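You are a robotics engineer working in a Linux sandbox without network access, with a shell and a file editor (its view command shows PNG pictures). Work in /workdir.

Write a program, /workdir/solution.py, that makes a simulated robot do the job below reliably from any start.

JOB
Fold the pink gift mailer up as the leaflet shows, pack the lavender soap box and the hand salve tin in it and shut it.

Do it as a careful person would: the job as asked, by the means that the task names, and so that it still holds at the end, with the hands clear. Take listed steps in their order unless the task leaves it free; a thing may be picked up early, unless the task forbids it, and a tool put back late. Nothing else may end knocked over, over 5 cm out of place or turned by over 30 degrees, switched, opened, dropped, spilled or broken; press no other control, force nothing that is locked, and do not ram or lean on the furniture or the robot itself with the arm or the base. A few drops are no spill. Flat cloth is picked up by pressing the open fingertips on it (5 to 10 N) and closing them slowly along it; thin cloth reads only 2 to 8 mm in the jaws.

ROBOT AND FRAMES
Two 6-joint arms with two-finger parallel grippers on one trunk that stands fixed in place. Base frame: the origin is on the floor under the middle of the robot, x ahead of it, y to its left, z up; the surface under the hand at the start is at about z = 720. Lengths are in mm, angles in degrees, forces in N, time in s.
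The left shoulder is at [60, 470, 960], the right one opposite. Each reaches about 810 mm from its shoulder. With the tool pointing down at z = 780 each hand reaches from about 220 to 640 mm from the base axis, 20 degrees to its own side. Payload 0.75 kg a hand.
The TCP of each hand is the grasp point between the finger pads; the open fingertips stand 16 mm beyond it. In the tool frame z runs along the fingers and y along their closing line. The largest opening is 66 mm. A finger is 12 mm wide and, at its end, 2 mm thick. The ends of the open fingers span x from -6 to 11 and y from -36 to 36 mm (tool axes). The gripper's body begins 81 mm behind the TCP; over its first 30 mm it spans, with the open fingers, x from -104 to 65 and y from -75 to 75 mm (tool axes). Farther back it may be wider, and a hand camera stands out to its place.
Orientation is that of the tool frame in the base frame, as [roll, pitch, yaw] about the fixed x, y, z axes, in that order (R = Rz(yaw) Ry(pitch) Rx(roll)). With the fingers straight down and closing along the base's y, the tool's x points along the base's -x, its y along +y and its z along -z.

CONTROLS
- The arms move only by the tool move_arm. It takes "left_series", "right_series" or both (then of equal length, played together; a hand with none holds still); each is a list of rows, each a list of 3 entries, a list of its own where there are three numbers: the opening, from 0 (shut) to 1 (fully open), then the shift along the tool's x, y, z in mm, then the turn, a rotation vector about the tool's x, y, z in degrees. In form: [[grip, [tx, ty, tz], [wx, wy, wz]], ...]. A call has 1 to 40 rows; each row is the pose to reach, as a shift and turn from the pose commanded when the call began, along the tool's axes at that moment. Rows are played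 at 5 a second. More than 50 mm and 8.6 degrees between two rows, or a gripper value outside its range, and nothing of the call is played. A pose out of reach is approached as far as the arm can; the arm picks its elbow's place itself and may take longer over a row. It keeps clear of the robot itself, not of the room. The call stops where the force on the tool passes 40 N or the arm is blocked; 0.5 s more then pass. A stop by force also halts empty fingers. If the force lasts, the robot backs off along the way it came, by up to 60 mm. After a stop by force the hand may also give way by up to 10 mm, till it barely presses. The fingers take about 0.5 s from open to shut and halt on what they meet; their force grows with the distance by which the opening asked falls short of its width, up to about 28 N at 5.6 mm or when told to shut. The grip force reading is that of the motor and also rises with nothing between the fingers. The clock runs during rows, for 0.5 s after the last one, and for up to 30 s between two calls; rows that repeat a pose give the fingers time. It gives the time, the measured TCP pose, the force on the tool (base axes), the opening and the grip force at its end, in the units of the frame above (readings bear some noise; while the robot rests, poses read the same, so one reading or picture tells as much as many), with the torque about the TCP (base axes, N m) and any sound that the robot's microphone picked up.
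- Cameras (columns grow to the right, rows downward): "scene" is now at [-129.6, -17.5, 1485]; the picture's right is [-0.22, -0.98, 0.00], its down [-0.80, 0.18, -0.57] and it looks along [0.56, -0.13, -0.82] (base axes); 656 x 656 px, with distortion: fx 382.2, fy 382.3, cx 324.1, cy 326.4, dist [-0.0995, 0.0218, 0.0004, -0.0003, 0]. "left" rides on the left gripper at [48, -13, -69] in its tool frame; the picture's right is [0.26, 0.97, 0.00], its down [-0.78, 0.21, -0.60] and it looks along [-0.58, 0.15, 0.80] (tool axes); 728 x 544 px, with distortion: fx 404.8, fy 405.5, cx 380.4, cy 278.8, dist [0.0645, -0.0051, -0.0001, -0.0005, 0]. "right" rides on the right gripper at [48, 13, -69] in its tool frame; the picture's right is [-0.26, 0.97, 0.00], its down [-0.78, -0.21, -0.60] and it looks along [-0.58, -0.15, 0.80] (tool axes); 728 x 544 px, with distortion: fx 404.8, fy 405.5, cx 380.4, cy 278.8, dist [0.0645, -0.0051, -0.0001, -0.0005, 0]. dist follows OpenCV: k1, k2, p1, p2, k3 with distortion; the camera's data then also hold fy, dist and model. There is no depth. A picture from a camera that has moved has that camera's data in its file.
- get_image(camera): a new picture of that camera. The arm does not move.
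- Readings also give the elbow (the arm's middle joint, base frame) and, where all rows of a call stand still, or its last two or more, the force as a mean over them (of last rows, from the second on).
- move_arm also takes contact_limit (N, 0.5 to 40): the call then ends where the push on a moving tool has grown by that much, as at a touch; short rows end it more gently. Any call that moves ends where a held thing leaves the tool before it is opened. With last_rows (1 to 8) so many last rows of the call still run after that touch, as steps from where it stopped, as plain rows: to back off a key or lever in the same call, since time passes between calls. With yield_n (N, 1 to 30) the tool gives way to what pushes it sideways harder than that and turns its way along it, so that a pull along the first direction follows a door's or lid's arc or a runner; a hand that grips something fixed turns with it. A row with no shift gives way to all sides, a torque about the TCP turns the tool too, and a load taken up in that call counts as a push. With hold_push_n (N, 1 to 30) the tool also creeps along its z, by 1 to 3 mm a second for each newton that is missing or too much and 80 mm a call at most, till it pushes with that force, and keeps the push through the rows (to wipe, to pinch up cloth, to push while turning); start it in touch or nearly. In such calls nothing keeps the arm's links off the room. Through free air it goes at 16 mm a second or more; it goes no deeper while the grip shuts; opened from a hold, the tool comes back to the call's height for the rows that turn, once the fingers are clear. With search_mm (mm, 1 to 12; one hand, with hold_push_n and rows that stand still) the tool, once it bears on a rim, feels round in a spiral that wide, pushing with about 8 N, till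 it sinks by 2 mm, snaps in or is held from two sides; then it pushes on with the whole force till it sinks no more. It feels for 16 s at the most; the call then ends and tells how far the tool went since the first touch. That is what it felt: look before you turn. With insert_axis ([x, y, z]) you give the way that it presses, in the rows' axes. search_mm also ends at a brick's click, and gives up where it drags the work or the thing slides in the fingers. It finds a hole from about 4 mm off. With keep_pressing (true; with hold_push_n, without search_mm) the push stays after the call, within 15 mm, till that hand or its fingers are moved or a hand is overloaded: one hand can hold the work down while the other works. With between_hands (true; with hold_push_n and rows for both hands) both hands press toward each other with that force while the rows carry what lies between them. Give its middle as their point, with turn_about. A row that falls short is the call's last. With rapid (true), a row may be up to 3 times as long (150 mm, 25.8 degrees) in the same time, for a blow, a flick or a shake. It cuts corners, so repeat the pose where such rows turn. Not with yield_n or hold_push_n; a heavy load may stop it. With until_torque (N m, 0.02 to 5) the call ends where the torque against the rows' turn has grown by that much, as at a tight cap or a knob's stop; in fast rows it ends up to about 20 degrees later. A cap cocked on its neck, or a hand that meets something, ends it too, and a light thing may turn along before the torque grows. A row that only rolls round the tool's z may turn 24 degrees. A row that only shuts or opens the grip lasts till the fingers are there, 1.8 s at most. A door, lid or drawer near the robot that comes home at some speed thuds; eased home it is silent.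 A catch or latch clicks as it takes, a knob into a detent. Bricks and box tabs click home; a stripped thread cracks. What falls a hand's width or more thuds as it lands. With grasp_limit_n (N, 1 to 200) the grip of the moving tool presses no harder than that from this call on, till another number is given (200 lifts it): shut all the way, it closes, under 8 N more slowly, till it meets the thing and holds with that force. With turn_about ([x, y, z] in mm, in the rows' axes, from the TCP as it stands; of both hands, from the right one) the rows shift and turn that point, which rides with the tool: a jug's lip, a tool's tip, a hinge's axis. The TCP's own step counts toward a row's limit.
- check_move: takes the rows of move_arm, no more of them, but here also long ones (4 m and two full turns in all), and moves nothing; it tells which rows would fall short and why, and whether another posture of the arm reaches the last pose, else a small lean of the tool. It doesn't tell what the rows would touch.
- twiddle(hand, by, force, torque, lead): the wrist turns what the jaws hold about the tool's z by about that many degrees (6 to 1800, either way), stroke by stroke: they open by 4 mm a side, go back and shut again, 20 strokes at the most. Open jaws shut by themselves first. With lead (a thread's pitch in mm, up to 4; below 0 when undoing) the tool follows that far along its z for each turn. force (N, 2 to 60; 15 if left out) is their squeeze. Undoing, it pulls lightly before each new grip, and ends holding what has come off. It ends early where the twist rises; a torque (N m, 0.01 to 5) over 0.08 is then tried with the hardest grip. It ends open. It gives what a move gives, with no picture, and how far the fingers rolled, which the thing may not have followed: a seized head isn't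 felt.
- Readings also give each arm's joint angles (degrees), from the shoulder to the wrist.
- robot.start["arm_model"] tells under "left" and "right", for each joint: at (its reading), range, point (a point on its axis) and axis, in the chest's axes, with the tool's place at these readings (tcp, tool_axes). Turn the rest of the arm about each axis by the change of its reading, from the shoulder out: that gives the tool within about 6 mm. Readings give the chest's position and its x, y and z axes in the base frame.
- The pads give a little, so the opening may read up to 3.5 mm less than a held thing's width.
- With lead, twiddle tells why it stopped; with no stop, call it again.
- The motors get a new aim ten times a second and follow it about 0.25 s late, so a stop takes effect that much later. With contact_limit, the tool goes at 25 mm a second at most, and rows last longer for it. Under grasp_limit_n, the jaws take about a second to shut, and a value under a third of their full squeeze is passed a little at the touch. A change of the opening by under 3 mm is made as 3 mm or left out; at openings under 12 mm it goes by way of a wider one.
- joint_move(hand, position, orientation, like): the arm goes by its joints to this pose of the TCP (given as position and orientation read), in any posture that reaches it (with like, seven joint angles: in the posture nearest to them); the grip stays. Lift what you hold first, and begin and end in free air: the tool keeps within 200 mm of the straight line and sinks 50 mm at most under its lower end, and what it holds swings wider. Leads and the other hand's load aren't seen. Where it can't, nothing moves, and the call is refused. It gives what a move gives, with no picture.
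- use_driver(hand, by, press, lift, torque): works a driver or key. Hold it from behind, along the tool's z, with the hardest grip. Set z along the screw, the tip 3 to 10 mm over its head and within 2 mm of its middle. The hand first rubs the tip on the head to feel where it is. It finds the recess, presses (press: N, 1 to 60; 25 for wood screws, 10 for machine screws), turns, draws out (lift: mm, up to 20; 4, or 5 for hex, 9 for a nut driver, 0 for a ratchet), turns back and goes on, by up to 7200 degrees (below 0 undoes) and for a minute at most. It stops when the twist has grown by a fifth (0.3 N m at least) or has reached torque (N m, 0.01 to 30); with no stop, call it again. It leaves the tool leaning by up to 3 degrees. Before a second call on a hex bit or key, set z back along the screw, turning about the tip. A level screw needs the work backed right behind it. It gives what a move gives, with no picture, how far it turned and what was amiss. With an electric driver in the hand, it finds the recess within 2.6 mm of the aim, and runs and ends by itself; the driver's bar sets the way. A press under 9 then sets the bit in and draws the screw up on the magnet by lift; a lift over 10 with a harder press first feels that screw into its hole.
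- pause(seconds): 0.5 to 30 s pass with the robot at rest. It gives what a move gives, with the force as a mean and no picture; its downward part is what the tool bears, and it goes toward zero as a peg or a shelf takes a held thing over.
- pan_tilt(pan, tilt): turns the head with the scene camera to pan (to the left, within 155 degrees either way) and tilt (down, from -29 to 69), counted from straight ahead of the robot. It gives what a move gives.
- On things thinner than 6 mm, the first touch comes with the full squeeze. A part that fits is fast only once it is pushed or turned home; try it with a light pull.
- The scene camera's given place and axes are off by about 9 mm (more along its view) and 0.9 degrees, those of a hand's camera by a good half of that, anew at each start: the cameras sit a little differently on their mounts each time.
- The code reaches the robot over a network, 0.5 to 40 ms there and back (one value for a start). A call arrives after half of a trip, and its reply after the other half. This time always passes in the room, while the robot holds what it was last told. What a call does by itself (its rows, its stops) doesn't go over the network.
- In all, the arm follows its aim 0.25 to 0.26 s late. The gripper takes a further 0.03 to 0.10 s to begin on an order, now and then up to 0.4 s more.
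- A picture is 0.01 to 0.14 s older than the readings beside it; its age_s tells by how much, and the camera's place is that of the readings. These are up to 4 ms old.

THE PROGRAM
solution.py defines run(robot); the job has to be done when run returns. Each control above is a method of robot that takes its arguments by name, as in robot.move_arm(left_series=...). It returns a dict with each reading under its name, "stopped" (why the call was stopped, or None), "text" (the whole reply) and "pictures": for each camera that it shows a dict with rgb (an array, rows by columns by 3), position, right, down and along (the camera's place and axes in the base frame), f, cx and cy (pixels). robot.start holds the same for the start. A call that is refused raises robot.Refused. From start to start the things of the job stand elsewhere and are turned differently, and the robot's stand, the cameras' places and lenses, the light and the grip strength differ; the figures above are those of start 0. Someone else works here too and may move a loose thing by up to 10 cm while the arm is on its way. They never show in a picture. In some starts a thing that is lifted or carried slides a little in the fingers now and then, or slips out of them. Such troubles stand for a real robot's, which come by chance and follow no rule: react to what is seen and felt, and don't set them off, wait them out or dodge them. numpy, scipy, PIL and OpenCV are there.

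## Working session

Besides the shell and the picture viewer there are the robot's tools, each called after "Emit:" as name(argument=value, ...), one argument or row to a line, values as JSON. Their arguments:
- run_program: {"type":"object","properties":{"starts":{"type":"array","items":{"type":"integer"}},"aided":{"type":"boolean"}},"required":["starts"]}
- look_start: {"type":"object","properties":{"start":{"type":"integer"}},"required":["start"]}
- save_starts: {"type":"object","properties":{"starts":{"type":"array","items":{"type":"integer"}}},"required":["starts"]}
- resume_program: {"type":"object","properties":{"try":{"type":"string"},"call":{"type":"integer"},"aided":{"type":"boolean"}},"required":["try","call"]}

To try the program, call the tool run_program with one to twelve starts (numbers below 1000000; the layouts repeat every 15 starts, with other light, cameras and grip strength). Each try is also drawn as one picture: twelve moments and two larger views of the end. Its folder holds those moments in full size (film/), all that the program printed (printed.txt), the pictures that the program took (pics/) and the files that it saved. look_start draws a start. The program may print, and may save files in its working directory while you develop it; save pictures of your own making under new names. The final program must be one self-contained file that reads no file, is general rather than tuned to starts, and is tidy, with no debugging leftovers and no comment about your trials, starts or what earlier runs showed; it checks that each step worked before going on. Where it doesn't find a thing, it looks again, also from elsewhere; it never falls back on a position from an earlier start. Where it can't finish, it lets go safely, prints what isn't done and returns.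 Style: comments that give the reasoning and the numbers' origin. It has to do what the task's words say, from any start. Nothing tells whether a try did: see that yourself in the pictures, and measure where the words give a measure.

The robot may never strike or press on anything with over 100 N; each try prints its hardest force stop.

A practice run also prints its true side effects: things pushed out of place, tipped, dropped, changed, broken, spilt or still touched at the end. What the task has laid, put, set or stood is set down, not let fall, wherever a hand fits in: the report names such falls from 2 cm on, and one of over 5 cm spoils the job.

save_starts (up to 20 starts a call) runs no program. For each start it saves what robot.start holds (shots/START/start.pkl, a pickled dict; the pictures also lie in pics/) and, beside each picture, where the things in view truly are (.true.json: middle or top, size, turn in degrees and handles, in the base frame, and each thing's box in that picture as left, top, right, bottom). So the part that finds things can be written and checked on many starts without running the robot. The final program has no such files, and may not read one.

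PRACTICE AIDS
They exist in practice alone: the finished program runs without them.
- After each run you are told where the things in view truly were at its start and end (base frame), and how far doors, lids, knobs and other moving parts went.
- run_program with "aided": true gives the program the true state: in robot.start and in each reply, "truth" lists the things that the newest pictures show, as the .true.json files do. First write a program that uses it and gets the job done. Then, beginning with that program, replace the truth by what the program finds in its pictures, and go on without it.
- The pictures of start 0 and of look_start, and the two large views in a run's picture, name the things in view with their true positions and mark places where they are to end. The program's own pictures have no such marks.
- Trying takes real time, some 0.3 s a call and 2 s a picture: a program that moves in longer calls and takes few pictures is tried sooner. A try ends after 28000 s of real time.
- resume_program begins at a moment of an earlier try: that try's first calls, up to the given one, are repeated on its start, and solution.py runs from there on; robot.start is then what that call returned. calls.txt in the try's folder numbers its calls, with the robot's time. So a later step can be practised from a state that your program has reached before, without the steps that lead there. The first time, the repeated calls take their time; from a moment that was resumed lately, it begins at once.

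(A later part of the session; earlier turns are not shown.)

Emit:
run_program(
  starts=[100,101,102,103,104,105,106,107],
)

```text
start 100: the program ran to its end; ended at 868 s after 386 calls; force stops 0; side effects: none; picture: runs/106_start100/film.png
truly, at the start (base frame, mm): pink gift mailer middle [335.0, 12.0, 721.0], turned -65.0 degrees; lavender soap box middle [337.0, -379.0, 733.0], turned -92.0 degrees; pink gift mailer inside top [338.0, 14.0, 723.0], turned -65.0 degrees; hand salve tin middle [430.0, -389.0, 732.0], turned -96.0 degrees; pink gift mailer front wall middle [253.0, -26.0, 721.0], turned to 0.0 degrees (shut 90.0, open 0.0); pink gift mailer left front ear middle [205.0, 80.0, 721.0], turned to -0.0 degrees (shut 90.0, open 0.0); pink gift mailer left outer wall middle [282.0, 126.0, 721.0], turned to -0.0 degrees (shut 90.0, open 0.0); pink gift mailer right front ear middle [303.0, -131.0, 721.0], turned to -0.0 degrees (shut 90.0, open 0.0); pink gift mailer right outer wall middle [387.0, -101.0, 721.0], turned to -0.0 degrees (shut 90.0, open 0.0); pink gift mailer back wall middle [417.0, 50.0, 721.0], turned to -0.0 degrees (shut 90.0, open 0.0); bamboo gift tray middle [382.0, -384.0, 725.0], turned -96.0 degrees; outer shower door middle [168.0, -645.0, 944.0], slid to 0.0 (shut 0.0, open 580.0); pink gift mailer left wall top middle [268.0, 157.0, 721.0], turned to 0.0 degrees (shut 90.0, open 0.0); pink gift mailer right wall top middle [402.0, -133.0, 721.0], turned to 0.0 degrees (shut 90.0, open 0.0); pink gift mailer left back ear middle [367.0, 155.0, 721.0], turned to 0.0 degrees (shut 90.0, open 0.0); pink gift mailer right back ear middle [464.0, -56.0, 721.0], turned to 0.0 degrees (shut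 90.0, open 0.0)
truly, at the end (base frame, mm): pink gift mailer middle [378.0, -12.0, 721.0], turned -86.0 degrees; pink gift mailer inside top [382.0, -12.0, 723.0], turned -86.0 degrees; bamboo gift tray middle [382.0, -384.0, 725.0], turned -96.0 degrees; pink gift mailer right wall top middle [384.0, -102.0, 785.0], turned to 84.8 degrees (shut 90.0, open 0.0); pink gift mailer right front ear middle [351.0, -104.0, 752.0], turned to 89.5 degrees (shut 90.0, open 0.0); pink gift mailer right outer wall middle [384.0, -105.0, 753.0], turned to 89.6 degrees (shut 90.0, open 0.0); pink gift mailer left wall top middle [372.0, 78.0, 785.0], turned to 85.3 degrees (shut 90.0, open 0.0); pink gift mailer right inner wall middle [384.0, -98.0, 754.0], turned to 94.5 degrees (shut 90.0, open 0.0); pink gift mailer right lid wing middle [384.0, -94.0, 759.0], turned to 90.3 degrees (shut 90.0, open 0.0); pink gift mailer right back ear middle [416.0, -100.0, 751.0], turned to 89.5 degrees (shut 90.0, open 0.0); pink gift mailer left outer wall middle [372.0, 81.0, 753.0], turned to 89.6 degrees (shut 90.0, open 0.0); pink gift mailer left inner wall middle [373.0, 74.0, 754.0], turned to 94.0 degrees (shut 90.0, open 0.0); pink gift mailer left lid wing middle [374.0, 70.0, 759.0], turned to 91.2 degrees (shut 90.0, open 0.0); pink gift mailer left back ear middle [404.0, 80.0, 751.0], turned to 89.5 degrees (shut 90.0, open 0.0); pink gift mailer lid middle [378.0, -12.0, 782.0], turned to 91.1 degrees (shut 90.0, open 0.0); pink gift mailer front wall middle [319.0, -16.0, 753.0], turned to 89.2 degrees (shut 90.0, open 0.0)
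truly, parts that move: pink gift mailer front wall turns from 90 (shut) to 0 (open) degrees: 0 at the start, 0 to 149.6 on the way, 89.2 at the end; pink gift mailer left front ear turns from 90 (shut) to 0 (open) degrees: -0 at the start, -32.3 to 165.5 on the way, 89.4 at the end; pink gift mailer left outer wall turns from 90 (shut) to 0 (open) degrees: -0 at the start, -2.5 to 90.3 on the way, 89.6 at the end; pink gift mailer right front ear turns from 90 (shut) to 0 (open) degrees: -0 at the start, -32.3 to 162.8 on the way, 89.5 at the end; pink gift mailer right outer wall turns from 90 (shut) to 0 (open) degrees: -0 at the start, -0.1 to 90.4 on the way, 89.6 at the end; pink gift mailer back wall turns from 90 (shut) to 0 (open) degrees: -0 at the start, -0 to 142.1 on the way, 91.2 at the end; outer shower door slides from 0 (shut) to 580 (open) mm: 0 at the start, 0 to 0 on the way, 0 at the end; pink gift mailer left wall top turns from 90 (shut) to 0 (open) degrees: 0 at the start, -1.1 to 99 on the way, 85.3 at the end
Trouble with the left wing at 739 s: the fingers missed the left wing.
The mailer is folded, packed and shut.

start 101: the program ran to its end; ended at 874 s after 384 calls; force stops 0; side effects: none; picture: runs/106_start101/film.png
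truly, at the start (base frame, mm): pink gift mailer middle [308.0, -51.0, 721.0], turned -116.0 degrees; lavender soap box middle [306.0, -375.0, 733.0], turned -84.0 degrees; pink gift mailer inside top [312.0, -52.0, 723.0], turned -116.0 degrees; hand salve tin middle [399.0, -371.0, 732.0], turned -88.0 degrees; pink gift mailer front wall middle [227.0, -11.0, 721.0], turned to 0.0 degrees (shut 90.0, open 0.0); outer shower door middle [168.0, -645.0, 944.0], slid to 0.0 (shut 0.0, open 580.0); pink gift mailer left outer wall middle [362.0, 62.0, 721.0], turned to -0.0 degrees (shut 90.0, open 0.0); pink gift mailer left front ear middle [278.0, 93.0, 721.0], turned to -0.0 degrees (shut 90.0, open 0.0); pink gift mailer back wall middle [390.0, -90.0, 721.0], turned to -0.0 degrees (shut 90.0, open 0.0); pink gift mailer left wall top middle [378.0, 93.0, 721.0], turned to 0.0 degrees (shut 90.0, open 0.0); pink gift mailer right outer wall middle [254.0, -163.0, 721.0], turned to -0.0 degrees (shut 90.0, open 0.0); pink gift mailer left back ear middle [439.0, 15.0, 721.0], turned to 0.0 degrees (shut 90.0, open 0.0); pink gift mailer left inner wall middle [392.0, 124.0, 721.0], turned to 0.0 degrees (shut 90.0, open 0.0); pink gift mailer right wall top middle [238.0, -195.0, 721.0], turned to 0.0 degrees (shut 90.0, open 0.0); pink gift mailer right back ear middle [338.0, -194.0, 721.0], turned to 0.0 degrees (shut 90.0, open 0.0); pink gift mailer lid middle [470.0, -129.0, 721.0], turned to -0.0 degrees (shut 90.0, open 0.0)
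truly, at the end (base frame, mm): pink gift mailer middle [379.0, -14.0, 721.0], turned -88.0 degrees; pink gift mailer inside top [383.0, -14.0, 723.0], turned -88.0 degrees; hand salve tin middle [387.0, -47.0, 731.0], turned -53.0 degrees; bamboo gift tray middle [351.0, -373.0, 725.0], turned -88.0 degrees; pink gift mailer right wall top middle [382.0, -104.0, 785.0], turned to 82.5 degrees (shut 90.0, open 0.0); pink gift mailer right front ear middle [349.0, -106.0, 752.0], turned to 89.5 degrees (shut 90.0, open 0.0); pink gift mailer right outer wall middle [382.0, -108.0, 753.0], turned to 89.6 degrees (shut 90.0, open 0.0); pink gift mailer left wall top middle [375.0, 76.0, 785.0], turned to 86.4 degrees (shut 90.0, open 0.0); pink gift mailer right lid wing middle [382.0, -97.0, 759.0], turned to 89.1 degrees (shut 90.0, open 0.0); pink gift mailer right inner wall middle [382.0, -101.0, 754.0], turned to 96.8 degrees (shut 90.0, open 0.0); pink gift mailer right back ear middle [414.0, -103.0, 751.0], turned to 89.5 degrees (shut 90.0, open 0.0); pink gift mailer left outer wall middle [375.0, 79.0, 753.0], turned to 89.6 degrees (shut 90.0, open 0.0); pink gift mailer left front ear middle [342.0, 75.0, 752.0], turned to 89.5 degrees (shut 90.0, open 0.0); pink gift mailer left lid wing middle [376.0, 68.0, 759.0], turned to 89.1 degrees (shut 90.0, open 0.0); pink gift mailer left inner wall middle [375.0, 72.0, 754.0], turned to 92.9 degrees (shut 90.0, open 0.0); pink gift mailer left back ear middle [407.0, 77.0, 751.0], turned to 89.5 degrees (shut 90.0, open 0.0)
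truly, parts that move: pink gift mailer front wall turns from 90 (shut) to 0 (open) degrees: 0 at the start, 0 to 149.8 on the way, 89.2 at the end; outer shower door slides from 0 (shut) to 580 (open) mm: 0 at the start, 0 to 0 on the way, 0 at the end; pink gift mailer left outer wall turns from 90 (shut) to 0 (open) degrees: -0 at the start, -2.8 to 90.1 on the way, 89.6 at the end; pink gift mailer left front ear turns from 90 (shut) to 0 (open) degrees: -0 at the start, -33.2 to 165.6 on the way, 89.5 at the end; pink gift mailer back wall turns from 90 (shut) to 0 (open) degrees: -0 at the start, -0 to 140.3 on the way, 91.2 at the end; pink gift mailer left wall top turns from 90 (shut) to 0 (open) degrees: 0 at the start, -1.2 to 98.9 on the way, 86.4 at the end; pink gift mailer right outer wall turns from 90 (shut) to 0 (open) degrees: -0 at the start, -0 to 90.4 on the way, 89.6 at the end; pink gift mailer left back ear turns from 90 (shut) to 0 (open) degrees: 0 at the start, -8.9 to 160.2 on the way, 89.5 at the end
Trouble with the left wing at 744 s: the fingers missed the left wing.
The mailer is folded, packed and shut.

start 102: the program ran to its end; ended at 842 s after 420 calls; force stops 0; side effects: none; picture: runs/106_start102/film.png
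truly, at the start (base frame, mm): pink gift mailer middle [321.0, -16.0, 721.0], turned -89.0 degrees; lavender soap box middle [329.0, -363.0, 733.0], turned -86.0 degrees; pink gift mailer inside top [325.0, -16.0, 723.0], turned -89.0 degrees; hand salve tin middle [422.0, -363.0, 732.0], turned -90.0 degrees; pink gift mailer front wall middle [231.0, -18.0, 721.0], turned to 0.0 degrees (shut 90.0, open 0.0); pink gift mailer right front ear middle [233.0, -134.0, 721.0], turned to -0.0 degrees (shut 90.0, open 0.0); pink gift mailer right outer wall middle [322.0, -141.0, 721.0], turned to -0.0 degrees (shut 90.0, open 0.0); pink gift mailer back wall middle [411.0, -15.0, 721.0], turned to -0.0 degrees (shut 90.0, open 0.0); pink gift mailer left front ear middle [230.0, 99.0, 721.0], turned to -0.0 degrees (shut 90.0, open 0.0); pink gift mailer left outer wall middle [319.0, 109.0, 721.0], turned to -0.0 degrees (shut 90.0, open 0.0); pink gift mailer right wall top middle [323.0, -176.0, 721.0], turned to 0.0 degrees (shut 90.0, open 0.0); pink gift mailer right back ear middle [411.0, -131.0, 721.0], turned to 0.0 degrees (shut 90.0, open 0.0); pink gift mailer left wall top middle [319.0, 144.0, 721.0], turned to 0.0 degrees (shut 90.0, open 0.0); pink gift mailer left back ear middle [408.0, 101.0, 721.0], turned to 0.0 degrees (shut 90.0, open 0.0); pink gift mailer right inner wall middle [323.0, -210.0, 721.0], turned to 0.0 degrees (shut 90.0, open 0.0); pink gift mailer left inner wall middle [318.0, 178.0, 721.0], turned to 0.0 degrees (shut 90.0, open 0.0)
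truly, at the end (base frame, mm): pink gift mailer middle [394.0, 16.0, 721.0], turned -88.0 degrees; lavender soap box middle [329.0, -363.0, 733.0], turned -86.0 degrees; pink gift mailer inside top [398.0, 17.0, 723.0], turned -88.0 degrees; hand salve tin middle [422.0, -363.0, 732.0], turned -90.0 degrees; bamboo gift tray middle [374.0, -363.0, 725.0], turned -90.0 degrees; pink gift mailer left lid wing middle [451.0, 123.0, 843.0], turned to 0.0 degrees (shut 90.0, open 0.0); pink gift mailer left wall top middle [391.0, 107.0, 785.0], turned to 88.2 degrees (shut 90.0, open 0.0); pink gift mailer right lid wing middle [457.0, -87.0, 843.0], turned to 0.0 degrees (shut 90.0, open 0.0); pink gift mailer left front ear middle [359.0, 105.0, 752.0], turned to 89.5 degrees (shut 90.0, open 0.0); pink gift mailer left outer wall middle [391.0, 110.0, 753.0], turned to 89.6 degrees (shut 90.0, open 0.0); pink gift mailer left inner wall middle [391.0, 103.0, 754.0], turned to 91.2 degrees (shut 90.0, open 0.0); pink gift mailer right wall top middle [397.0, -74.0, 785.0], turned to 81.0 degrees (shut 90.0, open 0.0); pink gift mailer left back ear middle [424.0, 107.0, 752.0], turned to 89.5 degrees (shut 90.0, open 0.0); pink gift mailer right front ear middle [364.0, -75.0, 752.0], turned to 89.5 degrees (shut 90.0, open 0.0); pink gift mailer right outer wall middle [397.0, -77.0, 753.0], turned to 89.6 degrees (shut 90.0, open 0.0); pink gift mailer right inner wall middle [397.0, -70.0, 755.0], turned to 98.3 degrees (shut 90.0, open 0.0)
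truly, parts that move: pink gift mailer front wall turns from 90 (shut) to 0 (open) degrees: 0 at the start, 0 to 151.8 on the way, 90 at the end; pink gift mailer right front ear turns from 90 (shut) to 0 (open) degrees: -0 at the start, -40.6 to 163.2 on the way, 89.5 at the end; pink gift mailer right outer wall turns from 90 (shut) to 0 (open) degrees: -0 at the start, -0 to 90.5 on the way, 89.6 at the end; pink gift mailer back wall turns from 90 (shut) to 0 (open) degrees: -0 at the start, -0 to 142.6 on the way, 89.5 at the end; pink gift mailer left front ear turns from 90 (shut) to 0 (open) degrees: -0 at the start, -40.6 to 168.2 on the way, 89.5 at the end; pink gift mailer left outer wall turns from 90 (shut) to 0 (open) degrees: -0 at the start, -3.7 to 90.4 on the way, 89.6 at the end; pink gift mailer right wall top turns from 90 (shut) to 0 (open) degrees: 0 at the start, -0.1 to 92.5 on the way, 81 at the end; pink gift mailer right back ear turns from 90 (shut) to 0 (open) degrees: 0 at the start, -46.7 to 154.6 on the way, 89.5 at the end
Trouble with finding the mailer at 76 s: the scene camera could not be calibrated.
Trouble with finding the mailer at 101 s: the flat mailer is not to be seen.
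Trouble with finding the mailer at 115 s: the flat mailer is not to be seen.
Trouble with the back wall at 253 s: the back ear still lies flat.
Trouble with the back wall at 267 s: the mailer is not to be seen as it should be.
Trouble with the back wall at 268 s: the mailer is not to be seen as it should be.
Trouble with the front wall at 430 s: the front wall does not stand.
Trouble with the left wall at 792 s: the tabs of the left wall did not click home.
Trouble with the left wall at 808 s: the tabs of the left wall did not click home.
Trouble with the left wall at 825 s: the tabs of the left wall did not click home.
Trouble with the left wall at 841 s: the tabs of the left wall did not click home.
Not done: the left wall, packing the soap, packing the tin, the right wing, the left wing, shutting the lid.

start 103: the program ran to its end; ended at 825 s after 366 calls; force stops 0; side effects: none; picture: runs/106_start103/film.png
truly, at the start (base frame, mm): pink gift mailer middle [311.0, -41.0, 721.0], turned -69.0 degrees; lavender soap box middle [307.0, -368.0, 733.0], turned -77.0 degrees; pink gift mailer inside top [315.0, -40.0, 723.0], turned -69.0 degrees; hand salve tin middle [399.0, -354.0, 732.0], turned -81.0 degrees; pink gift mailer front wall middle [227.0, -74.0, 721.0], turned to 0.0 degrees (shut 90.0, open 0.0); outer shower door middle [168.0, -645.0, 944.0], slid to 0.0 (shut 0.0, open 580.0); pink gift mailer back wall middle [395.0, -9.0, 721.0], turned to -0.0 degrees (shut 90.0, open 0.0); pink gift mailer right outer wall middle [356.0, -158.0, 721.0], turned to -0.0 degrees (shut 90.0, open 0.0); pink gift mailer left outer wall middle [266.0, 75.0, 721.0], turned to -0.0 degrees (shut 90.0, open 0.0); pink gift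 mailer right front ear middle [269.0, -182.0, 721.0], turned to -0.0 degrees (shut 90.0, open 0.0); pink gift mailer right wall top middle [368.0, -190.0, 721.0], turned to 0.0 degrees (shut 90.0, open 0.0); pink gift mailer left wall top middle [253.0, 108.0, 721.0], turned to 0.0 degrees (shut 90.0, open 0.0); pink gift mailer right back ear middle [436.0, -118.0, 721.0], turned to 0.0 degrees (shut 90.0, open 0.0); pink gift mailer left back ear middle [352.0, 99.0, 721.0], turned to 0.0 degrees (shut 90.0, open 0.0); pink gift mailer right inner wall middle [381.0, -222.0, 721.0], turned to 0.0 degrees (shut 90.0, open 0.0); pink gift mailer left inner wall middle [241.0, 140.0, 721.0], turned to 0.0 degrees (shut 90.0, open 0.0)
truly, at the end (base frame, mm): pink gift mailer middle [394.0, -14.0, 721.0], turned -91.0 degrees; pink gift mailer inside top [398.0, -14.0, 723.0], turned -91.0 degrees; bamboo gift tray middle [352.0, -361.0, 725.0], turned -81.0 degrees; pink gift mailer right wall top middle [392.0, -104.0, 785.0], turned to 86.3 degrees (shut 90.0, open 0.0); pink gift mailer right front ear middle [359.0, -103.0, 752.0], turned to 89.5 degrees (shut 90.0, open 0.0); pink gift mailer right outer wall middle [392.0, -107.0, 753.0], turned to 89.6 degrees (shut 90.0, open 0.0); pink gift mailer right lid wing middle [392.0, -96.0, 760.0], turned to 90.4 degrees (shut 90.0, open 0.0); pink gift mailer right inner wall middle [392.0, -100.0, 754.0], turned to 93.0 degrees (shut 90.0, open 0.0); pink gift mailer right back ear middle [425.0, -104.0, 751.0], turned to 89.5 degrees (shut 90.0, open 0.0); pink gift mailer left wall top middle [396.0, 76.0, 785.0], turned to 84.6 degrees (shut 90.0, open 0.0); pink gift mailer left outer wall middle [396.0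, 80.0, 753.0], turned to 89.6 degrees (shut 90.0, open 0.0); pink gift mailer left lid wing middle [395.0, 68.0, 760.0], turned to 90.5 degrees (shut 90.0, open 0.0); pink gift mailer left inner wall middle [396.0, 73.0, 754.0], turned to 94.7 degrees (shut 90.0, open 0.0); pink gift mailer left back ear middle [428.0, 76.0, 751.0], turned to 89.5 degrees (shut 90.0, open 0.0); pink gift mailer lid middle [394.0, -14.0, 784.0], turned to 89.5 degrees (shut 90.0, open 0.0); pink gift mailer tuck flap middle [338.0, -13.0, 755.0], turned to 90.2 degrees (shut 90.0, open 0.0)
truly, parts that move: pink gift mailer front wall turns from 90 (shut) to 0 (open) degrees: 0 at the start, 0 to 148.8 on the way, 89.2 at the end; outer shower door slides from 0 (shut) to 580 (open) mm: 0 at the start, 0 to 0 on the way, 0 at the end; pink gift mailer back wall turns from 90 (shut) to 0 (open) degrees: -0 at the start, -0 to 142 on the way, 91.2 at the end; pink gift mailer right outer wall turns from 90 (shut) to 0 (open) degrees: -0 at the start, -0.1 to 90.4 on the way, 89.6 at the end; pink gift mailer left outer wall turns from 90 (shut) to 0 (open) degrees: -0 at the start, -6 to 90.4 on the way, 89.6 at the end; pink gift mailer right front ear turns from 90 (shut) to 0 (open) degrees: -0 at the start, -29.4 to 161.1 on the way, 89.5 at the end; pink gift mailer right wall top turns from 90 (shut) to 0 (open) degrees: 0 at the start, -0.1 to 99.2 on the way, 86.3 at the end; pink gift mailer left wall top turns from 90 (shut) to 0 (open) degrees: 0 at the start, -0.5 to 99.3 on the way, 84.6 at the end
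The mailer is folded, packed and shut.

start 104: the program ran to its end; ended at 684 s after 316 calls; force stops 0; side effects: none; picture: runs/106_start104/film.png
truly, at the start (base frame, mm): pink gift mailer middle [345.0, -11.0, 721.0], turned -117.0 degrees; lavender soap box middle [314.0, -383.0, 733.0], turned -86.0 degrees; pink gift mailer inside top [349.0, -12.0, 723.0], turned -117.0 degrees; hand salve tin middle [407.0, -383.0, 732.0], turned -90.0 degrees; bamboo gift tray middle [359.0, -383.0, 725.0], turned -90.0 degrees; outer shower door middle [168.0, -645.0, 944.0], slid to 0.0 (shut 0.0, open 580.0); pink gift mailer front wall middle [265.0, 31.0, 721.0], turned to 0.0 degrees (shut 90.0, open 0.0); pink gift mailer right front ear middle [213.0, -73.0, 721.0], turned to -0.0 degrees (shut 90.0, open 0.0); pink gift mailer left front ear middle [319.0, 134.0, 721.0], turned to -0.0 degrees (shut 90.0, open 0.0); pink gift mailer right outer wall middle [288.0, -122.0, 721.0], turned to -0.0 degrees (shut 90.0, open 0.0); pink gift mailer left outer wall middle [402.0, 101.0, 721.0], turned to -0.0 degrees (shut 90.0, open 0.0); pink gift mailer back wall middle [426.0, -52.0, 721.0], turned to -0.0 degrees (shut 90.0, open 0.0); pink gift mailer right wall top middle [272.0, -153.0, 721.0], turned to 0.0 degrees (shut 90.0, open 0.0); pink gift mailer right inner wall middle [256.0, -183.0, 721.0], turned to 0.0 degrees (shut 90.0, open 0.0); pink gift mailer left wall top middle [418.0, 132.0, 721.0], turned to 0.0 degrees (shut 90.0, open 0.0); pink gift mailer right back ear middle [371.0, -155.0, 721.0], turned to 0.0 degrees (shut 90.0, open 0.0)
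truly, at the end (base frame, mm): pink gift mailer middle [398.0, 17.0, 721.0], turned -91.0 degrees; lavender soap box middle [314.0, -383.0, 733.0], turned -86.0 degrees; pink gift mailer inside top [402.0, 17.0, 723.0], turned -91.0 degrees; hand salve tin middle [407.0, -383.0, 732.0], turned -90.0 degrees; pink gift mailer left lid wing middle [460.0, 122.0, 843.0], turned to 0.0 degrees (shut 90.0, open 0.0); bamboo gift tray middle [359.0, -383.0, 725.0], turned -90.0 degrees; pink gift mailer left wall top middle [399.0, 107.0, 785.0], turned to 88.2 degrees (shut 90.0, open 0.0); pink gift mailer right lid wing middle [457.0, -89.0, 843.0], turned to 0.0 degrees (shut 90.0, open 0.0); pink gift mailer left front ear middle [366.0, 108.0, 752.0], turned to 89.5 degrees (shut 90.0, open 0.0); pink gift mailer left outer wall middle [399.0, 111.0, 753.0], turned to 89.6 degrees (shut 90.0, open 0.0); pink gift mailer left inner wall middle [399.0, 104.0, 754.0], turned to 91.1 degrees (shut 90.0, open 0.0); pink gift mailer left back ear middle [432.0, 107.0, 752.0], turned to 89.5 degrees (shut 90.0, open 0.0); pink gift mailer right wall top middle [397.0, -73.0, 785.0], turned to 85.7 degrees (shut 90.0, open 0.0); pink gift mailer right outer wall middle [397.0, -76.0, 753.0], turned to 89.6 degrees (shut 90.0, open 0.0); pink gift mailer tuck flap middle [459.0, 16.0, 927.0], turned to -0.0 degrees (shut 90.0, open 0.0); pink gift mailer right inner wall middle [397.0, -69.0, 754.0], turned to 93.6 degrees (shut 90.0, open 0.0)
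truly, parts that move: outer shower door slides from 0 (shut) to 580 (open) mm: 0 at the start, 0 to 0 on the way, 0 at the end; pink gift mailer front wall turns from 90 (shut) to 0 (open) degrees: 0 at the start, 0 to 147.6 on the way, 89.4 at the end; pink gift mailer right front ear turns from 90 (shut) to 0 (open) degrees: -0 at the start, -26.6 to 159.4 on the way, 81.4 at the end; pink gift mailer left front ear turns from 90 (shut) to 0 (open) degrees: -0 at the start, -26.6 to 161.5 on the way, 89.5 at the end; pink gift mailer right outer wall turns from 90 (shut) to 0 (open) degrees: -0 at the start, -0 to 90.3 on the way, 89.6 at the end; pink gift mailer left outer wall turns from 90 (shut) to 0 (open) degrees: -0 at the start, -6.2 to 90.2 on the way, 89.6 at the end; pink gift mailer back wall turns from 90 (shut) to 0 (open) degrees: -0 at the start, -0 to 142.3 on the way, 89.5 at the end; pink gift mailer right wall top turns from 90 (shut) to 0 (open) degrees: 0 at the start, 0 to 99.2 on the way, 85.7 at the end
Trouble with the left wall at 634 s: the tabs of the left wall did not click home.
Trouble with the left wall at 651 s: the tabs of the left wall did not click home.
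Trouble with the left wall at 667 s: the tabs of the left wall did not click home.
Trouble with the left wall at 683 s: the tabs of the left wall did not click home.
Not done: the left wall, packing the soap, packing the tin, the right wing, the left wing, shutting the lid.

start 105: the program ran to its end; ended at 815 s after 360 calls; force stops 0; side effects: none; picture: runs/106_start105/film.png
truly, at the start (base frame, mm): pink gift mailer middle [312.0, -7.0, 721.0], turned -114.0 degrees; lavender soap box middle [301.0, -417.0, 733.0], turned -76.0 degrees; pink gift mailer inside top [316.0, -9.0, 723.0], turned -114.0 degrees; hand salve tin middle [393.0, -401.0, 732.0], turned -80.0 degrees; pink gift mailer back wall middle [395.0, -43.0, 721.0], turned to -0.0 degrees (shut 90.0, open 0.0); pink gift mailer left outer wall middle [362.0, 107.0, 721.0], turned to -0.0 degrees (shut 90.0, open 0.0); pink gift mailer left back ear middle [440.0, 64.0, 721.0], turned to 0.0 degrees (shut 90.0, open 0.0); pink gift mailer front wall middle [229.0, 29.0, 721.0], turned to 0.0 degrees (shut 90.0, open 0.0); pink gift mailer right back ear middle [347.0, -149.0, 721.0], turned to 0.0 degrees (shut 90.0, open 0.0); pink gift mailer right outer wall middle [262.0, -122.0, 721.0], turned to -0.0 degrees (shut 90.0, open 0.0); pink gift mailer lid middle [476.0, -79.0, 721.0], turned to -0.0 degrees (shut 90.0, open 0.0); pink gift mailer left wall top middle [376.0, 139.0, 721.0], turned to 0.0 degrees (shut 90.0, open 0.0); pink gift mailer left front ear middle [276.0, 135.0, 721.0], turned to -0.0 degrees (shut 90.0, open 0.0); pink gift mailer left lid wing middle [519.0, 17.0, 721.0], turned to 0.0 degrees (shut 90.0, open 0.0); pink gift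 mailer right wall top middle [248.0, -154.0, 721.0], turned to 0.0 degrees (shut 90.0, open 0.0); pink gift mailer left inner wall middle [389.0, 171.0, 721.0], turned to 0.0 degrees (shut 90.0, open 0.0)
truly, at the end (base frame, mm): pink gift mailer middle [388.0, -12.0, 721.0], turned -91.0 degrees; pink gift mailer inside top [392.0, -12.0, 723.0], turned -91.0 degrees; bamboo gift tray middle [346.0, -409.0, 725.0], turned -80.0 degrees; pink gift mailer right wall top middle [387.0, -102.0, 785.0], turned to 85.1 degrees (shut 90.0, open 0.0); pink gift mailer right outer wall middle [386.0, -106.0, 753.0], turned to 89.6 degrees (shut 90.0, open 0.0); pink gift mailer right inner wall middle [387.0, -99.0, 754.0], turned to 94.2 degrees (shut 90.0, open 0.0); pink gift mailer right lid wing middle [387.0, -94.0, 759.0], turned to 90.5 degrees (shut 90.0, open 0.0); pink gift mailer left wall top middle [390.0, 78.0, 785.0], turned to 83.5 degrees (shut 90.0, open 0.0); pink gift mailer right back ear middle [419.0, -103.0, 751.0], turned to 89.5 degrees (shut 90.0, open 0.0); pink gift mailer left front ear middle [357.0, 79.0, 752.0], turned to 89.5 degrees (shut 90.0, open 0.0); pink gift mailer left outer wall middle [390.0, 81.0, 753.0], turned to 89.6 degrees (shut 90.0, open 0.0); pink gift mailer left inner wall middle [390.0, 74.0, 754.0], turned to 95.8 degrees (shut 90.0, open 0.0); pink gift mailer left lid wing middle [391.0, 69.0, 759.0], turned to 90.5 degrees (shut 90.0, open 0.0); pink gift mailer left back ear middle [422.0, 77.0, 751.0], turned to 89.5 degrees (shut 90.0, open 0.0); pink gift mailer lid middle [389.0, -12.0, 782.0], turned to 91.1 degrees (shut 90.0, open 0.0); pink gift mailer front wall middle [329.0, -11.0, 753.0], turned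 to 89.2 degrees (shut 90.0, open 0.0)
truly, parts that move: pink gift mailer back wall turns from 90 (shut) to 0 (open) degrees: -0 at the start, -0 to 141 on the way, 91.2 at the end; pink gift mailer left outer wall turns from 90 (shut) to 0 (open) degrees: -0 at the start, -3 to 90.4 on the way, 89.6 at the end; pink gift mailer left back ear turns from 90 (shut) to 0 (open) degrees: 0 at the start, -10.3 to 159.3 on the way, 89.5 at the end; pink gift mailer front wall turns from 90 (shut) to 0 (open) degrees: 0 at the start, 0 to 149.3 on the way, 89.2 at the end; pink gift mailer right back ear turns from 90 (shut) to 0 (open) degrees: 0 at the start, -44.6 to 155.7 on the way, 89.5 at the end; pink gift mailer right outer wall turns from 90 (shut) to 0 (open) degrees: -0 at the start, -0 to 90.6 on the way, 89.6 at the end; pink gift mailer lid turns from 90 (shut) to 0 (open) degrees: -0 at the start, -6.5 to 91.1 on the way, 91.1 at the end; pink gift mailer left wall top turns from 90 (shut) to 0 (open) degrees: 0 at the start, -0.4 to 98.6 on the way, 83.5 at the end
The mailer is folded, packed and shut.

start 106: the program ran to its end; ended at 813 s after 359 calls; force stops 0; side effects: none; picture: runs/106_start106/film.png
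truly, at the start (base frame, mm): pink gift mailer middle [300.0, -2.0, 721.0], turned -65.0 degrees; lavender soap box middle [330.0, -369.0, 733.0], turned -87.0 degrees; pink gift mailer inside top [304.0, 0.0, 723.0], turned -65.0 degrees; hand salve tin middle [423.0, -371.0, 732.0], turned -91.0 degrees; bamboo gift tray middle [375.0, -370.0, 725.0], turned -91.0 degrees; pink gift mailer right inner wall middle [381.0, -178.0, 721.0], turned to 0.0 degrees (shut 90.0, open 0.0); pink gift mailer right wall top middle [366.0, -147.0, 721.0], turned to 0.0 degrees (shut 90.0, open 0.0); pink gift mailer back wall middle [382.0, 36.0, 721.0], turned to -0.0 degrees (shut 90.0, open 0.0); pink gift mailer front wall middle [218.0, -39.0, 721.0], turned to 0.0 degrees (shut 90.0, open 0.0); pink gift mailer right front ear middle [267.0, -144.0, 721.0], turned to -0.0 degrees (shut 90.0, open 0.0); pink gift mailer left outer wall middle [248.0, 112.0, 721.0], turned to -0.0 degrees (shut 90.0, open 0.0); pink gift mailer left back ear middle [333.0, 141.0, 721.0], turned to 0.0 degrees (shut 90.0, open 0.0); pink gift mailer right outer wall middle [352.0, -115.0, 721.0], turned to -0.0 degrees (shut 90.0, open 0.0); pink gift mailer left wall top middle [233.0, 144.0, 721.0], turned to 0.0 degrees (shut 90.0, open 0.0); pink gift mailer right back ear middle [429.0, -70.0, 721.0], turned to 0.0 degrees (shut 90.0, open 0.0); pink gift mailer left inner wall middle [219.0, 175.0, 721.0], turned to 0.0 degrees (shut 90.0, open 0.0)
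truly, at the end (base frame, mm): pink gift mailer middle [388.0, -16.0, 721.0], turned -95.0 degrees; pink gift mailer inside top [392.0, -16.0, 723.0], turned -95.0 degrees; bamboo gift tray middle [375.0, -370.0, 725.0], turned -91.0 degrees; pink gift mailer right wall top middle [380.0, -106.0, 785.0], turned to 85.4 degrees (shut 90.0, open 0.0); pink gift mailer right outer wall middle [380.0, -109.0, 753.0], turned to 89.6 degrees (shut 90.0, open 0.0); pink gift mailer right front ear middle [347.0, -103.0, 752.0], turned to 89.5 degrees (shut 90.0, open 0.0); pink gift mailer right lid wing middle [380.0, -97.0, 762.0], turned to 90.5 degrees (shut 90.0, open 0.0); pink gift mailer right inner wall middle [381.0, -102.0, 754.0], turned to 93.9 degrees (shut 90.0, open 0.0); pink gift mailer right back ear middle [412.0, -108.0, 751.0], turned to 89.5 degrees (shut 90.0, open 0.0); pink gift mailer left wall top middle [395.0, 74.0, 785.0], turned to 87.0 degrees (shut 90.0, open 0.0); pink gift mailer left outer wall middle [396.0, 77.0, 753.0], turned to 89.6 degrees (shut 90.0, open 0.0); pink gift mailer left lid wing middle [394.0, 66.0, 762.0], turned to 89.0 degrees (shut 90.0, open 0.0); pink gift mailer left inner wall middle [395.0, 70.0, 754.0], turned to 92.4 degrees (shut 90.0, open 0.0); pink gift mailer left back ear middle [427.0, 71.0, 751.0], turned to 89.5 degrees (shut 90.0, open 0.0); pink gift mailer lid middle [388.0, -16.0, 785.0], turned to 88.3 degrees (shut 90.0, open 0.0); pink gift mailer tuck flap middle [331.0, -11.0, 757.0], turned to 91.3 degrees (shut 90.0, open 0.0)
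truly, parts that move: pink gift mailer right inner wall turns from 90 (shut) to 0 (open) degrees: 0 at the start, 0 to 108.8 on the way, 93.9 at the end; pink gift mailer right wall top turns from 90 (shut) to 0 (open) degrees: 0 at the start, -0.5 to 98.6 on the way, 85.4 at the end; pink gift mailer back wall turns from 90 (shut) to 0 (open) degrees: -0 at the start, -0 to 141.4 on the way, 91.2 at the end; pink gift mailer front wall turns from 90 (shut) to 0 (open) degrees: 0 at the start, 0 to 148.4 on the way, 89.2 at the end; pink gift mailer right front ear turns from 90 (shut) to 0 (open) degrees: -0 at the start, -27.8 to 159.4 on the way, 89.5 at the end; pink gift mailer left outer wall turns from 90 (shut) to 0 (open) degrees: -0 at the start, -7.1 to 90.4 on the way, 89.6 at the end; pink gift mailer left back ear turns from 90 (shut) to 0 (open) degrees: 0 at the start, -11.2 to 160 on the way, 89.5 at the end; pink gift mailer right outer wall turns from 90 (shut) to 0 (open) degrees: -0 at the start, -0.1 to 90.4 on the way, 89.6 at the end
The mailer is folded, packed and shut.

start 107: the program ran to its end; ended at 831 s after 369 calls; force stops 0; side effects: none; picture: runs/106_start107/film.png
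truly, at the start (base frame, mm): pink gift mailer middle [350.0, -28.0, 721.0], turned -55.0 degrees; lavender soap box middle [315.0, -350.0, 733.0], turned -93.0 degrees; pink gift mailer inside top [354.0, -26.0, 723.0], turned -55.0 degrees; hand salve tin middle [407.0, -362.0, 732.0], turned -97.0 degrees; pink gift mailer front wall middle [276.0, -80.0, 721.0], turned to 0.0 degrees (shut 90.0, open 0.0); pink gift mailer left front ear middle [211.0, 16.0, 721.0], turned to -0.0 degrees (shut 90.0, open 0.0); pink gift mailer left outer wall middle [279.0, 74.0, 721.0], turned to -0.0 degrees (shut 90.0, open 0.0); pink gift mailer left wall top middle [259.0, 103.0, 721.0], turned to 0.0 degrees (shut 90.0, open 0.0); pink gift mailer back wall middle [425.0, 24.0, 721.0], turned to -0.0 degrees (shut 90.0, open 0.0); pink gift mailer left back ear middle [357.0, 118.0, 721.0], turned to 0.0 degrees (shut 90.0, open 0.0); pink gift mailer left inner wall middle [239.0, 131.0, 721.0], turned to 0.0 degrees (shut 90.0, open 0.0); pink gift mailer right front ear middle [344.0, -175.0, 721.0], turned to -0.0 degrees (shut 90.0, open 0.0); pink gift mailer right outer wall middle [422.0, -131.0, 721.0], turned to -0.0 degrees (shut 90.0, open 0.0); pink gift mailer right wall top middle [442.0, -159.0, 721.0], turned to 0.0 degrees (shut 90.0, open 0.0); pink gift mailer right back ear middle [490.0, -73.0, 721.0], turned to 0.0 degrees (shut 90.0, open 0.0); outer shower door middle [168.0, -645.0, 944.0], slid to 0.0 (shut 0.0, open 580.0)
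truly, at the end (base frame, mm): pink gift mailer middle [390.0, -12.0, 721.0], turned -89.0 degrees; pink gift mailer inside top [394.0, -12.0, 723.0], turned -89.0 degrees; bamboo gift tray middle [360.0, -356.0, 725.0], turned -97.0 degrees; pink gift mailer right wall top middle [392.0, -103.0, 785.0], turned to 84.2 degrees (shut 90.0, open 0.0); pink gift mailer right front ear middle [359.0, -103.0, 752.0], turned to 89.5 degrees (shut 90.0, open 0.0); pink gift mailer right outer wall middle [392.0, -106.0, 753.0], turned to 89.6 degrees (shut 90.0, open 0.0); pink gift mailer right inner wall middle [392.0, -99.0, 754.0], turned to 95.1 degrees (shut 90.0, open 0.0); pink gift mailer left wall top middle [388.0, 78.0, 785.0], turned to 85.4 degrees (shut 90.0, open 0.0); pink gift mailer right lid wing middle [393.0, -94.0, 759.0], turned to 90.5 degrees (shut 90.0, open 0.0); pink gift mailer right back ear middle [424.0, -102.0, 751.0], turned to 89.5 degrees (shut 90.0, open 0.0); pink gift mailer left outer wall middle [388.0, 81.0, 753.0], turned to 89.6 degrees (shut 90.0, open 0.0); pink gift mailer left inner wall middle [388.0, 74.0, 754.0], turned to 93.9 degrees (shut 90.0, open 0.0); pink gift mailer left lid wing middle [389.0, 69.0, 759.0], turned to 90.4 degrees (shut 90.0, open 0.0); pink gift mailer left back ear middle [420.0, 78.0, 751.0], turned to 89.5 degrees (shut 90.0, open 0.0); pink gift mailer lid middle [391.0, -12.0, 782.0], turned to 91.1 degrees (shut 90.0, open 0.0); pink gift mailer front wall middle [331.0, -14.0, 753.0], turned to 89.2 degrees (shut 90.0, open 0.0)
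truly, parts that move: pink gift mailer front wall turns from 90 (shut) to 0 (open) degrees: 0 at the start, 0 to 148.4 on the way, 89.2 at the end; pink gift mailer left front ear turns from 90 (shut) to 0 (open) degrees: -0 at the start, -27.8 to 162.8 on the way, 89.3 at the end; pink gift mailer left outer wall turns from 90 (shut) to 0 (open) degrees: -0 at the start, -5.1 to 89.8 on the way, 89.6 at the end; pink gift mailer left wall top turns from 90 (shut) to 0 (open) degrees: 0 at the start, -0.4 to 98.9 on the way, 85.4 at the end; pink gift mailer back wall turns from 90 (shut) to 0 (open) degrees: -0 at the start, -0 to 142.5 on the way, 91.2 at the end; pink gift mailer left back ear turns from 90 (shut) to 0 (open) degrees: 0 at the start, -13.5 to 159.4 on the way, 89.5 at the end; pink gift mailer left inner wall turns from 90 (shut) to 0 (open) degrees: 0 at the start, 0 to 102.6 on the way, 93.9 at the end; pink gift mailer right front ear turns from 90 (shut) to 0 (open) degrees: -0 at the start, -27.8 to 162.5 on the way, 89.5 at the end
The mailer is folded, packed and shut.
```

```bash
cd /workdir && ls runs/106_start104 && ls runs/106_start104/pics | wc -l && head -5 runs/106_start104/calls.txt && grep -c "" runs/106_start104/calls.txt && grep -n -i click runs/106_start10[24]/*.txt | cut -c1-200 | head -20; sed -n 250,290p runs/106_start104/calls.txt | cut -c1-160
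```

```text
calls.txt
film
film.png
pics
printed.txt
solution.py
116
1 0.8 s joint_move
2 1.5 s joint_move
3 4.5 s move_arm
4 5.5 s pan_tilt
5 5.5 s get_image
316
runs/106_start102/printed.txt:8:Trouble with the left wall at 792 s: the tabs of the left wall did not click home.
runs/106_start102/printed.txt:9:Trouble with the left wall at 808 s: the tabs of the left wall did not click home.
runs/106_start102/printed.txt:10:Trouble with the left wall at 825 s: the tabs of the left wall did not click home.
runs/106_start102/printed.txt:11:Trouble with the left wall at 841 s: the tabs of the left wall did not click home.
runs/106_start104/printed.txt:1:Trouble with the left wall at 634 s: the tabs of the left wall did not click home.
runs/106_start104/printed.txt:2:Trouble with the left wall at 651 s: the tabs of the left wall did not click home.
runs/106_start104/printed.txt:3:Trouble with the left wall at 667 s: the tabs of the left wall did not click home.
runs/106_start104/printed.txt:4:Trouble with the left wall at 683 s: the tabs of the left wall did not click home.
250 563.5 s move_arm
251 567.7 s move_arm
252 570.2 s move_arm
253 570.9 s move_arm
254 573.1 s move_arm
255 575.5 s move_arm
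256 575.5 s get_image
257 577.0 s move_arm
258 582.6 s move_arm
259 585.6 s move_arm
260 586.3 s joint_move
261 587.0 s joint_move
262 588.6 s move_arm
263 589.7 s move_arm
264 591.5 s move_arm
265 592.9 s move_arm
266 594.4 s move_arm
267 595.5 s move_arm
268 597.0 s move_arm
269 598.6 s move_arm
270 600.1 s move_arm
271 601.2 s move_arm
272 603.4 s move_arm
273 604.8 s move_arm
274 606.3 s move_arm
275 607.4 s move_arm
276 609.5 s move_arm
277 610.8 s move_arm
278 612.3 s move_arm
279 613.4 s move_arm
280 615.5 s move_arm
281 618.0 s move_arm
282 621.3 s move_arm
283 623.5 s move_arm
284 626.2 s move_arm
285 630.9 s move_arm
286 632.2 s joint_move
287 634.5 s move_arm
288 634.6 s get_image
289 635.5 s move_arm
290 635.5 s get_image
```

View /workdir/runs/106_start102/film.png

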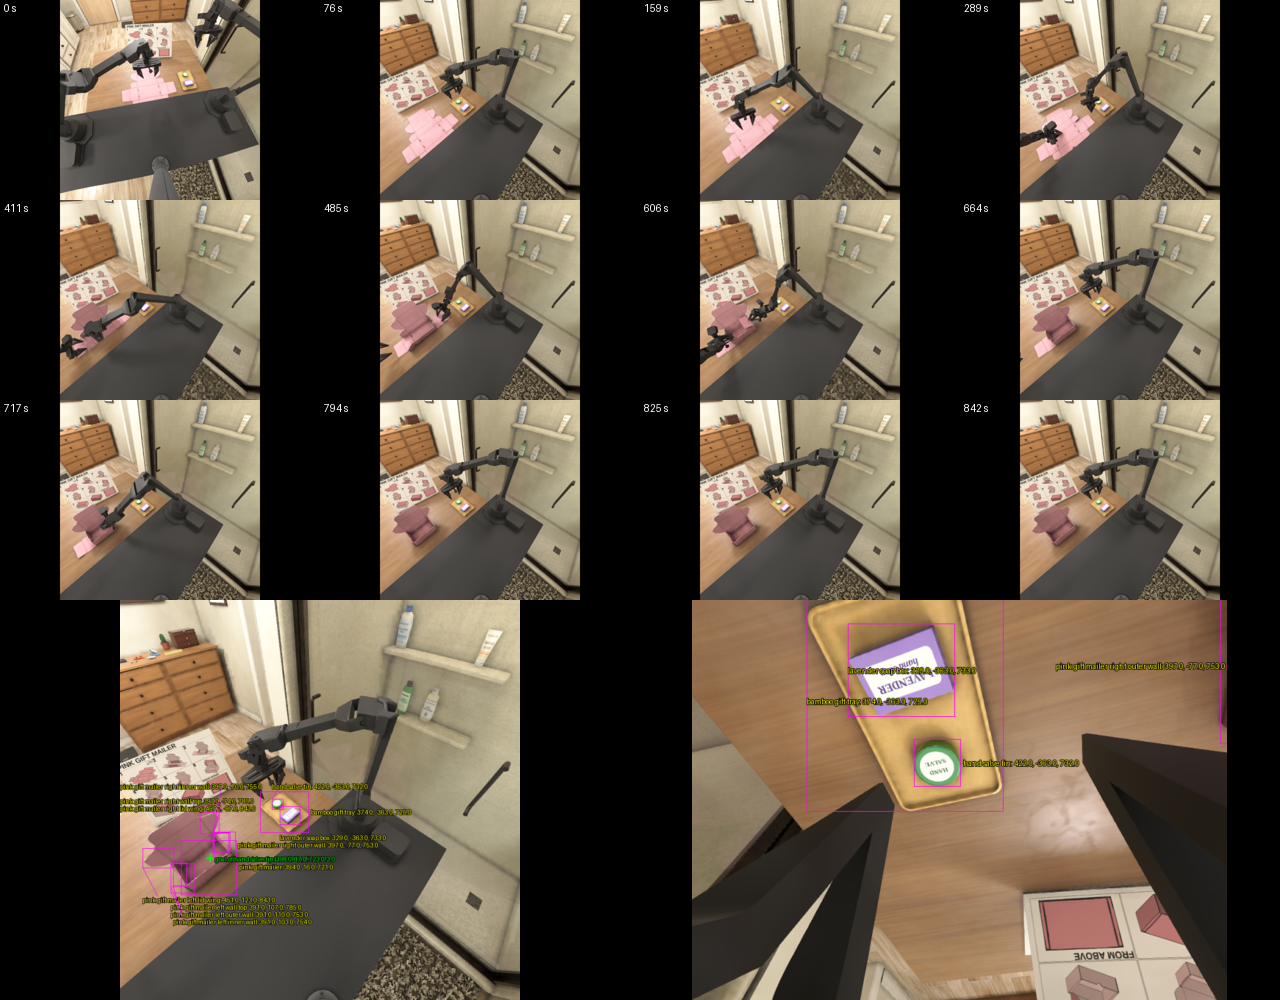

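```bash
cd /workdir && ls runs/106_start102/pics | grep png | head -70 | tr '\n' ' '; echo; grep -n -E "get_image|pan_tilt" runs/106_start102/calls.txt | cut -d: -f2 | awk '{printf "%s:%s:%s ", $1,$2,substr($4,1,1)}' | cut -c1-1500; echo; awk '$2>700 && $2<760' runs/106_start100/calls.txt | tr '\n' ';'; ls runs/106_start100/pics | grep png | tail -14 | tr '\n' ' '; cat runs/106_start102/pics/$(ls runs/106_start102/pics | grep json | head -1)
```

```text
000_left.png 000_right.png 000_scene.png 006_scene.png 008_scene.png 010_scene.png 014_left.png 017_left.png 021_left.png 025_left.png 028_left.png 032_left.png 037_right.png 040_right.png 044_right.png 048_right.png 052_right.png 055_right.png 059_scene.png 061_scene.png 063_scene.png 068_scene.png 070_scene.png 072_scene.png 074_scene.png 078_scene.png 080_scene.png 082_scene.png 084_scene.png 088_scene.png 090_scene.png 092_scene.png 095_left.png 099_left.png 102_left.png 106_left.png 109_left.png 113_left.png 118_right.png 121_right.png 124_right.png 128_right.png 131_right.png 135_right.png 138_scene.png 140_scene.png 142_scene.png 143_scene.png 149_scene.png 153_scene.png 169_scene.png 180_scene.png 182_scene.png 184_scene.png 189_scene.png 193_scene.png 215_scene.png 216_scene.png 221_scene.png 225_scene.png 248_scene.png 258_scene.png 259_scene.png 263_scene.png 267_scene.png 273_scene.png 274_scene.png 278_scene.png 282_scene.png 288_scene.png 
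4:5.3:p 5:5.4:g 6:8.5:p 7:8.5:g 8:11.9:p 9:11.9:g 12:18.0:g 15:21.0:g 18:26.2:g 21:31.1:g 24:34.8:g 27:38.6:g 31:44.9:g 34:48.0:g 37:53.1:g 40:58.2:g 43:61.9:g 46:65.8:g 48:69.3:p 49:69.4:g 50:72.3:p 51:72.3:g 52:75.7:p 53:75.7:g 56:91.3:p 57:91.3:g 58:94.3:p 59:94.3:g 60:97.8:p 61:97.8:g 62:101.0:p 63:101.0:g 66:105.2:p 67:105.2:g 68:108.2:p 69:108.2:g 70:111.7:p 71:111.7:g 72:114.8:p 73:114.8:g 76:119.1:p 77:119.1:g 78:122.0:p 79:122.0:g 80:125.5:p 81:125.5:g 84:131.5:g 87:134.7:g 90:140.0:g 93:144.8:g 96:148.5:g 99:152.4:g 103:159.0:g 106:162.1:g 109:167.4:g 112:172.2:g 115:175.9:g 118:179.8:g 120:183.5:p 121:183.5:g 122:186.5:p 123:186.5:g 124:189.7:p 125:189.7:g 126:202.6:g 131:214.3:g 135:221.7:g 149:252.9:g 159:266.7:g 161:268.4:g 163:270.1:g 168:282.7:g 172:288.7:g 192:348.0:g 193:348.3:g 198:362.7:g 202:369.8:g 223:430.0:g 233:443.6:g 234:443.9:g 238:451.9:g 242:464.1:g 248:475.9:g 249:476.2:g 253:484.9:g 257:499.8:g 263:511.3:g 264:511.6:g 268:520.2:g 288:575.0:g 302:610.5:g 329:663.5:g 330:663.7:g 333:668.7:g 335:669.9:g 352:717.0:g 360:733.9:g 392:792.0:g 394:793.2:g 396:794.2:g 401:808.5:g 403:809.5:g 405:810.5:g 410:824.8:g 412:825.9:g 414:826.9:g 419:841.3:g 

322 700.8 s move_arm;323 702.1 s move_arm;324 704.5 s move_arm;325 704.5 s get_image;326 704.7 s get_image;327 713.0 s move_arm;328 718.7 s move_arm;329 720.5 s move_arm;330 721.2 s move_arm;331 721.2 s get_image;332 727.6 s move_arm;333 733.0 s move_arm;334 735.7 s move_arm;335 737.0 s move_arm;336 739.4 s move_arm;337 740.1 s move_arm;338 741.1 s move_arm;339 742.0 s move_arm;340 743.3 s move_arm;341 744.5 s move_arm;342 745.4 s move_arm;343 746.3 s move_arm;344 747.7 s move_arm;345 755.0 s move_arm;346 755.1 s get_image;347 756.0 s move_arm;346_right.png 348_scene.png 353_scene.png 359_scene.png 360_scene.png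 365_scene.png 380_scene.png 385_scene.png 391_scene.png 392_scene.png 396_scene.png 404_scene.png 416_scene.png 419_right.png {"position": [239.1, -38.3, 1037.5], "right": [-0.2501, 0.9679, 0.0251], "down": [0.7831, 0.1869, 0.5932], "along": [0.5695, 0.168, -0.8046], "f": 404.8, "cx": 380.4, "cy": 278.8, "fy": 405.5, "dist": [0.0645, -0.0051, -0.0001, -0.0005, 0], "model": "radial", "age_s": 0.037}
```

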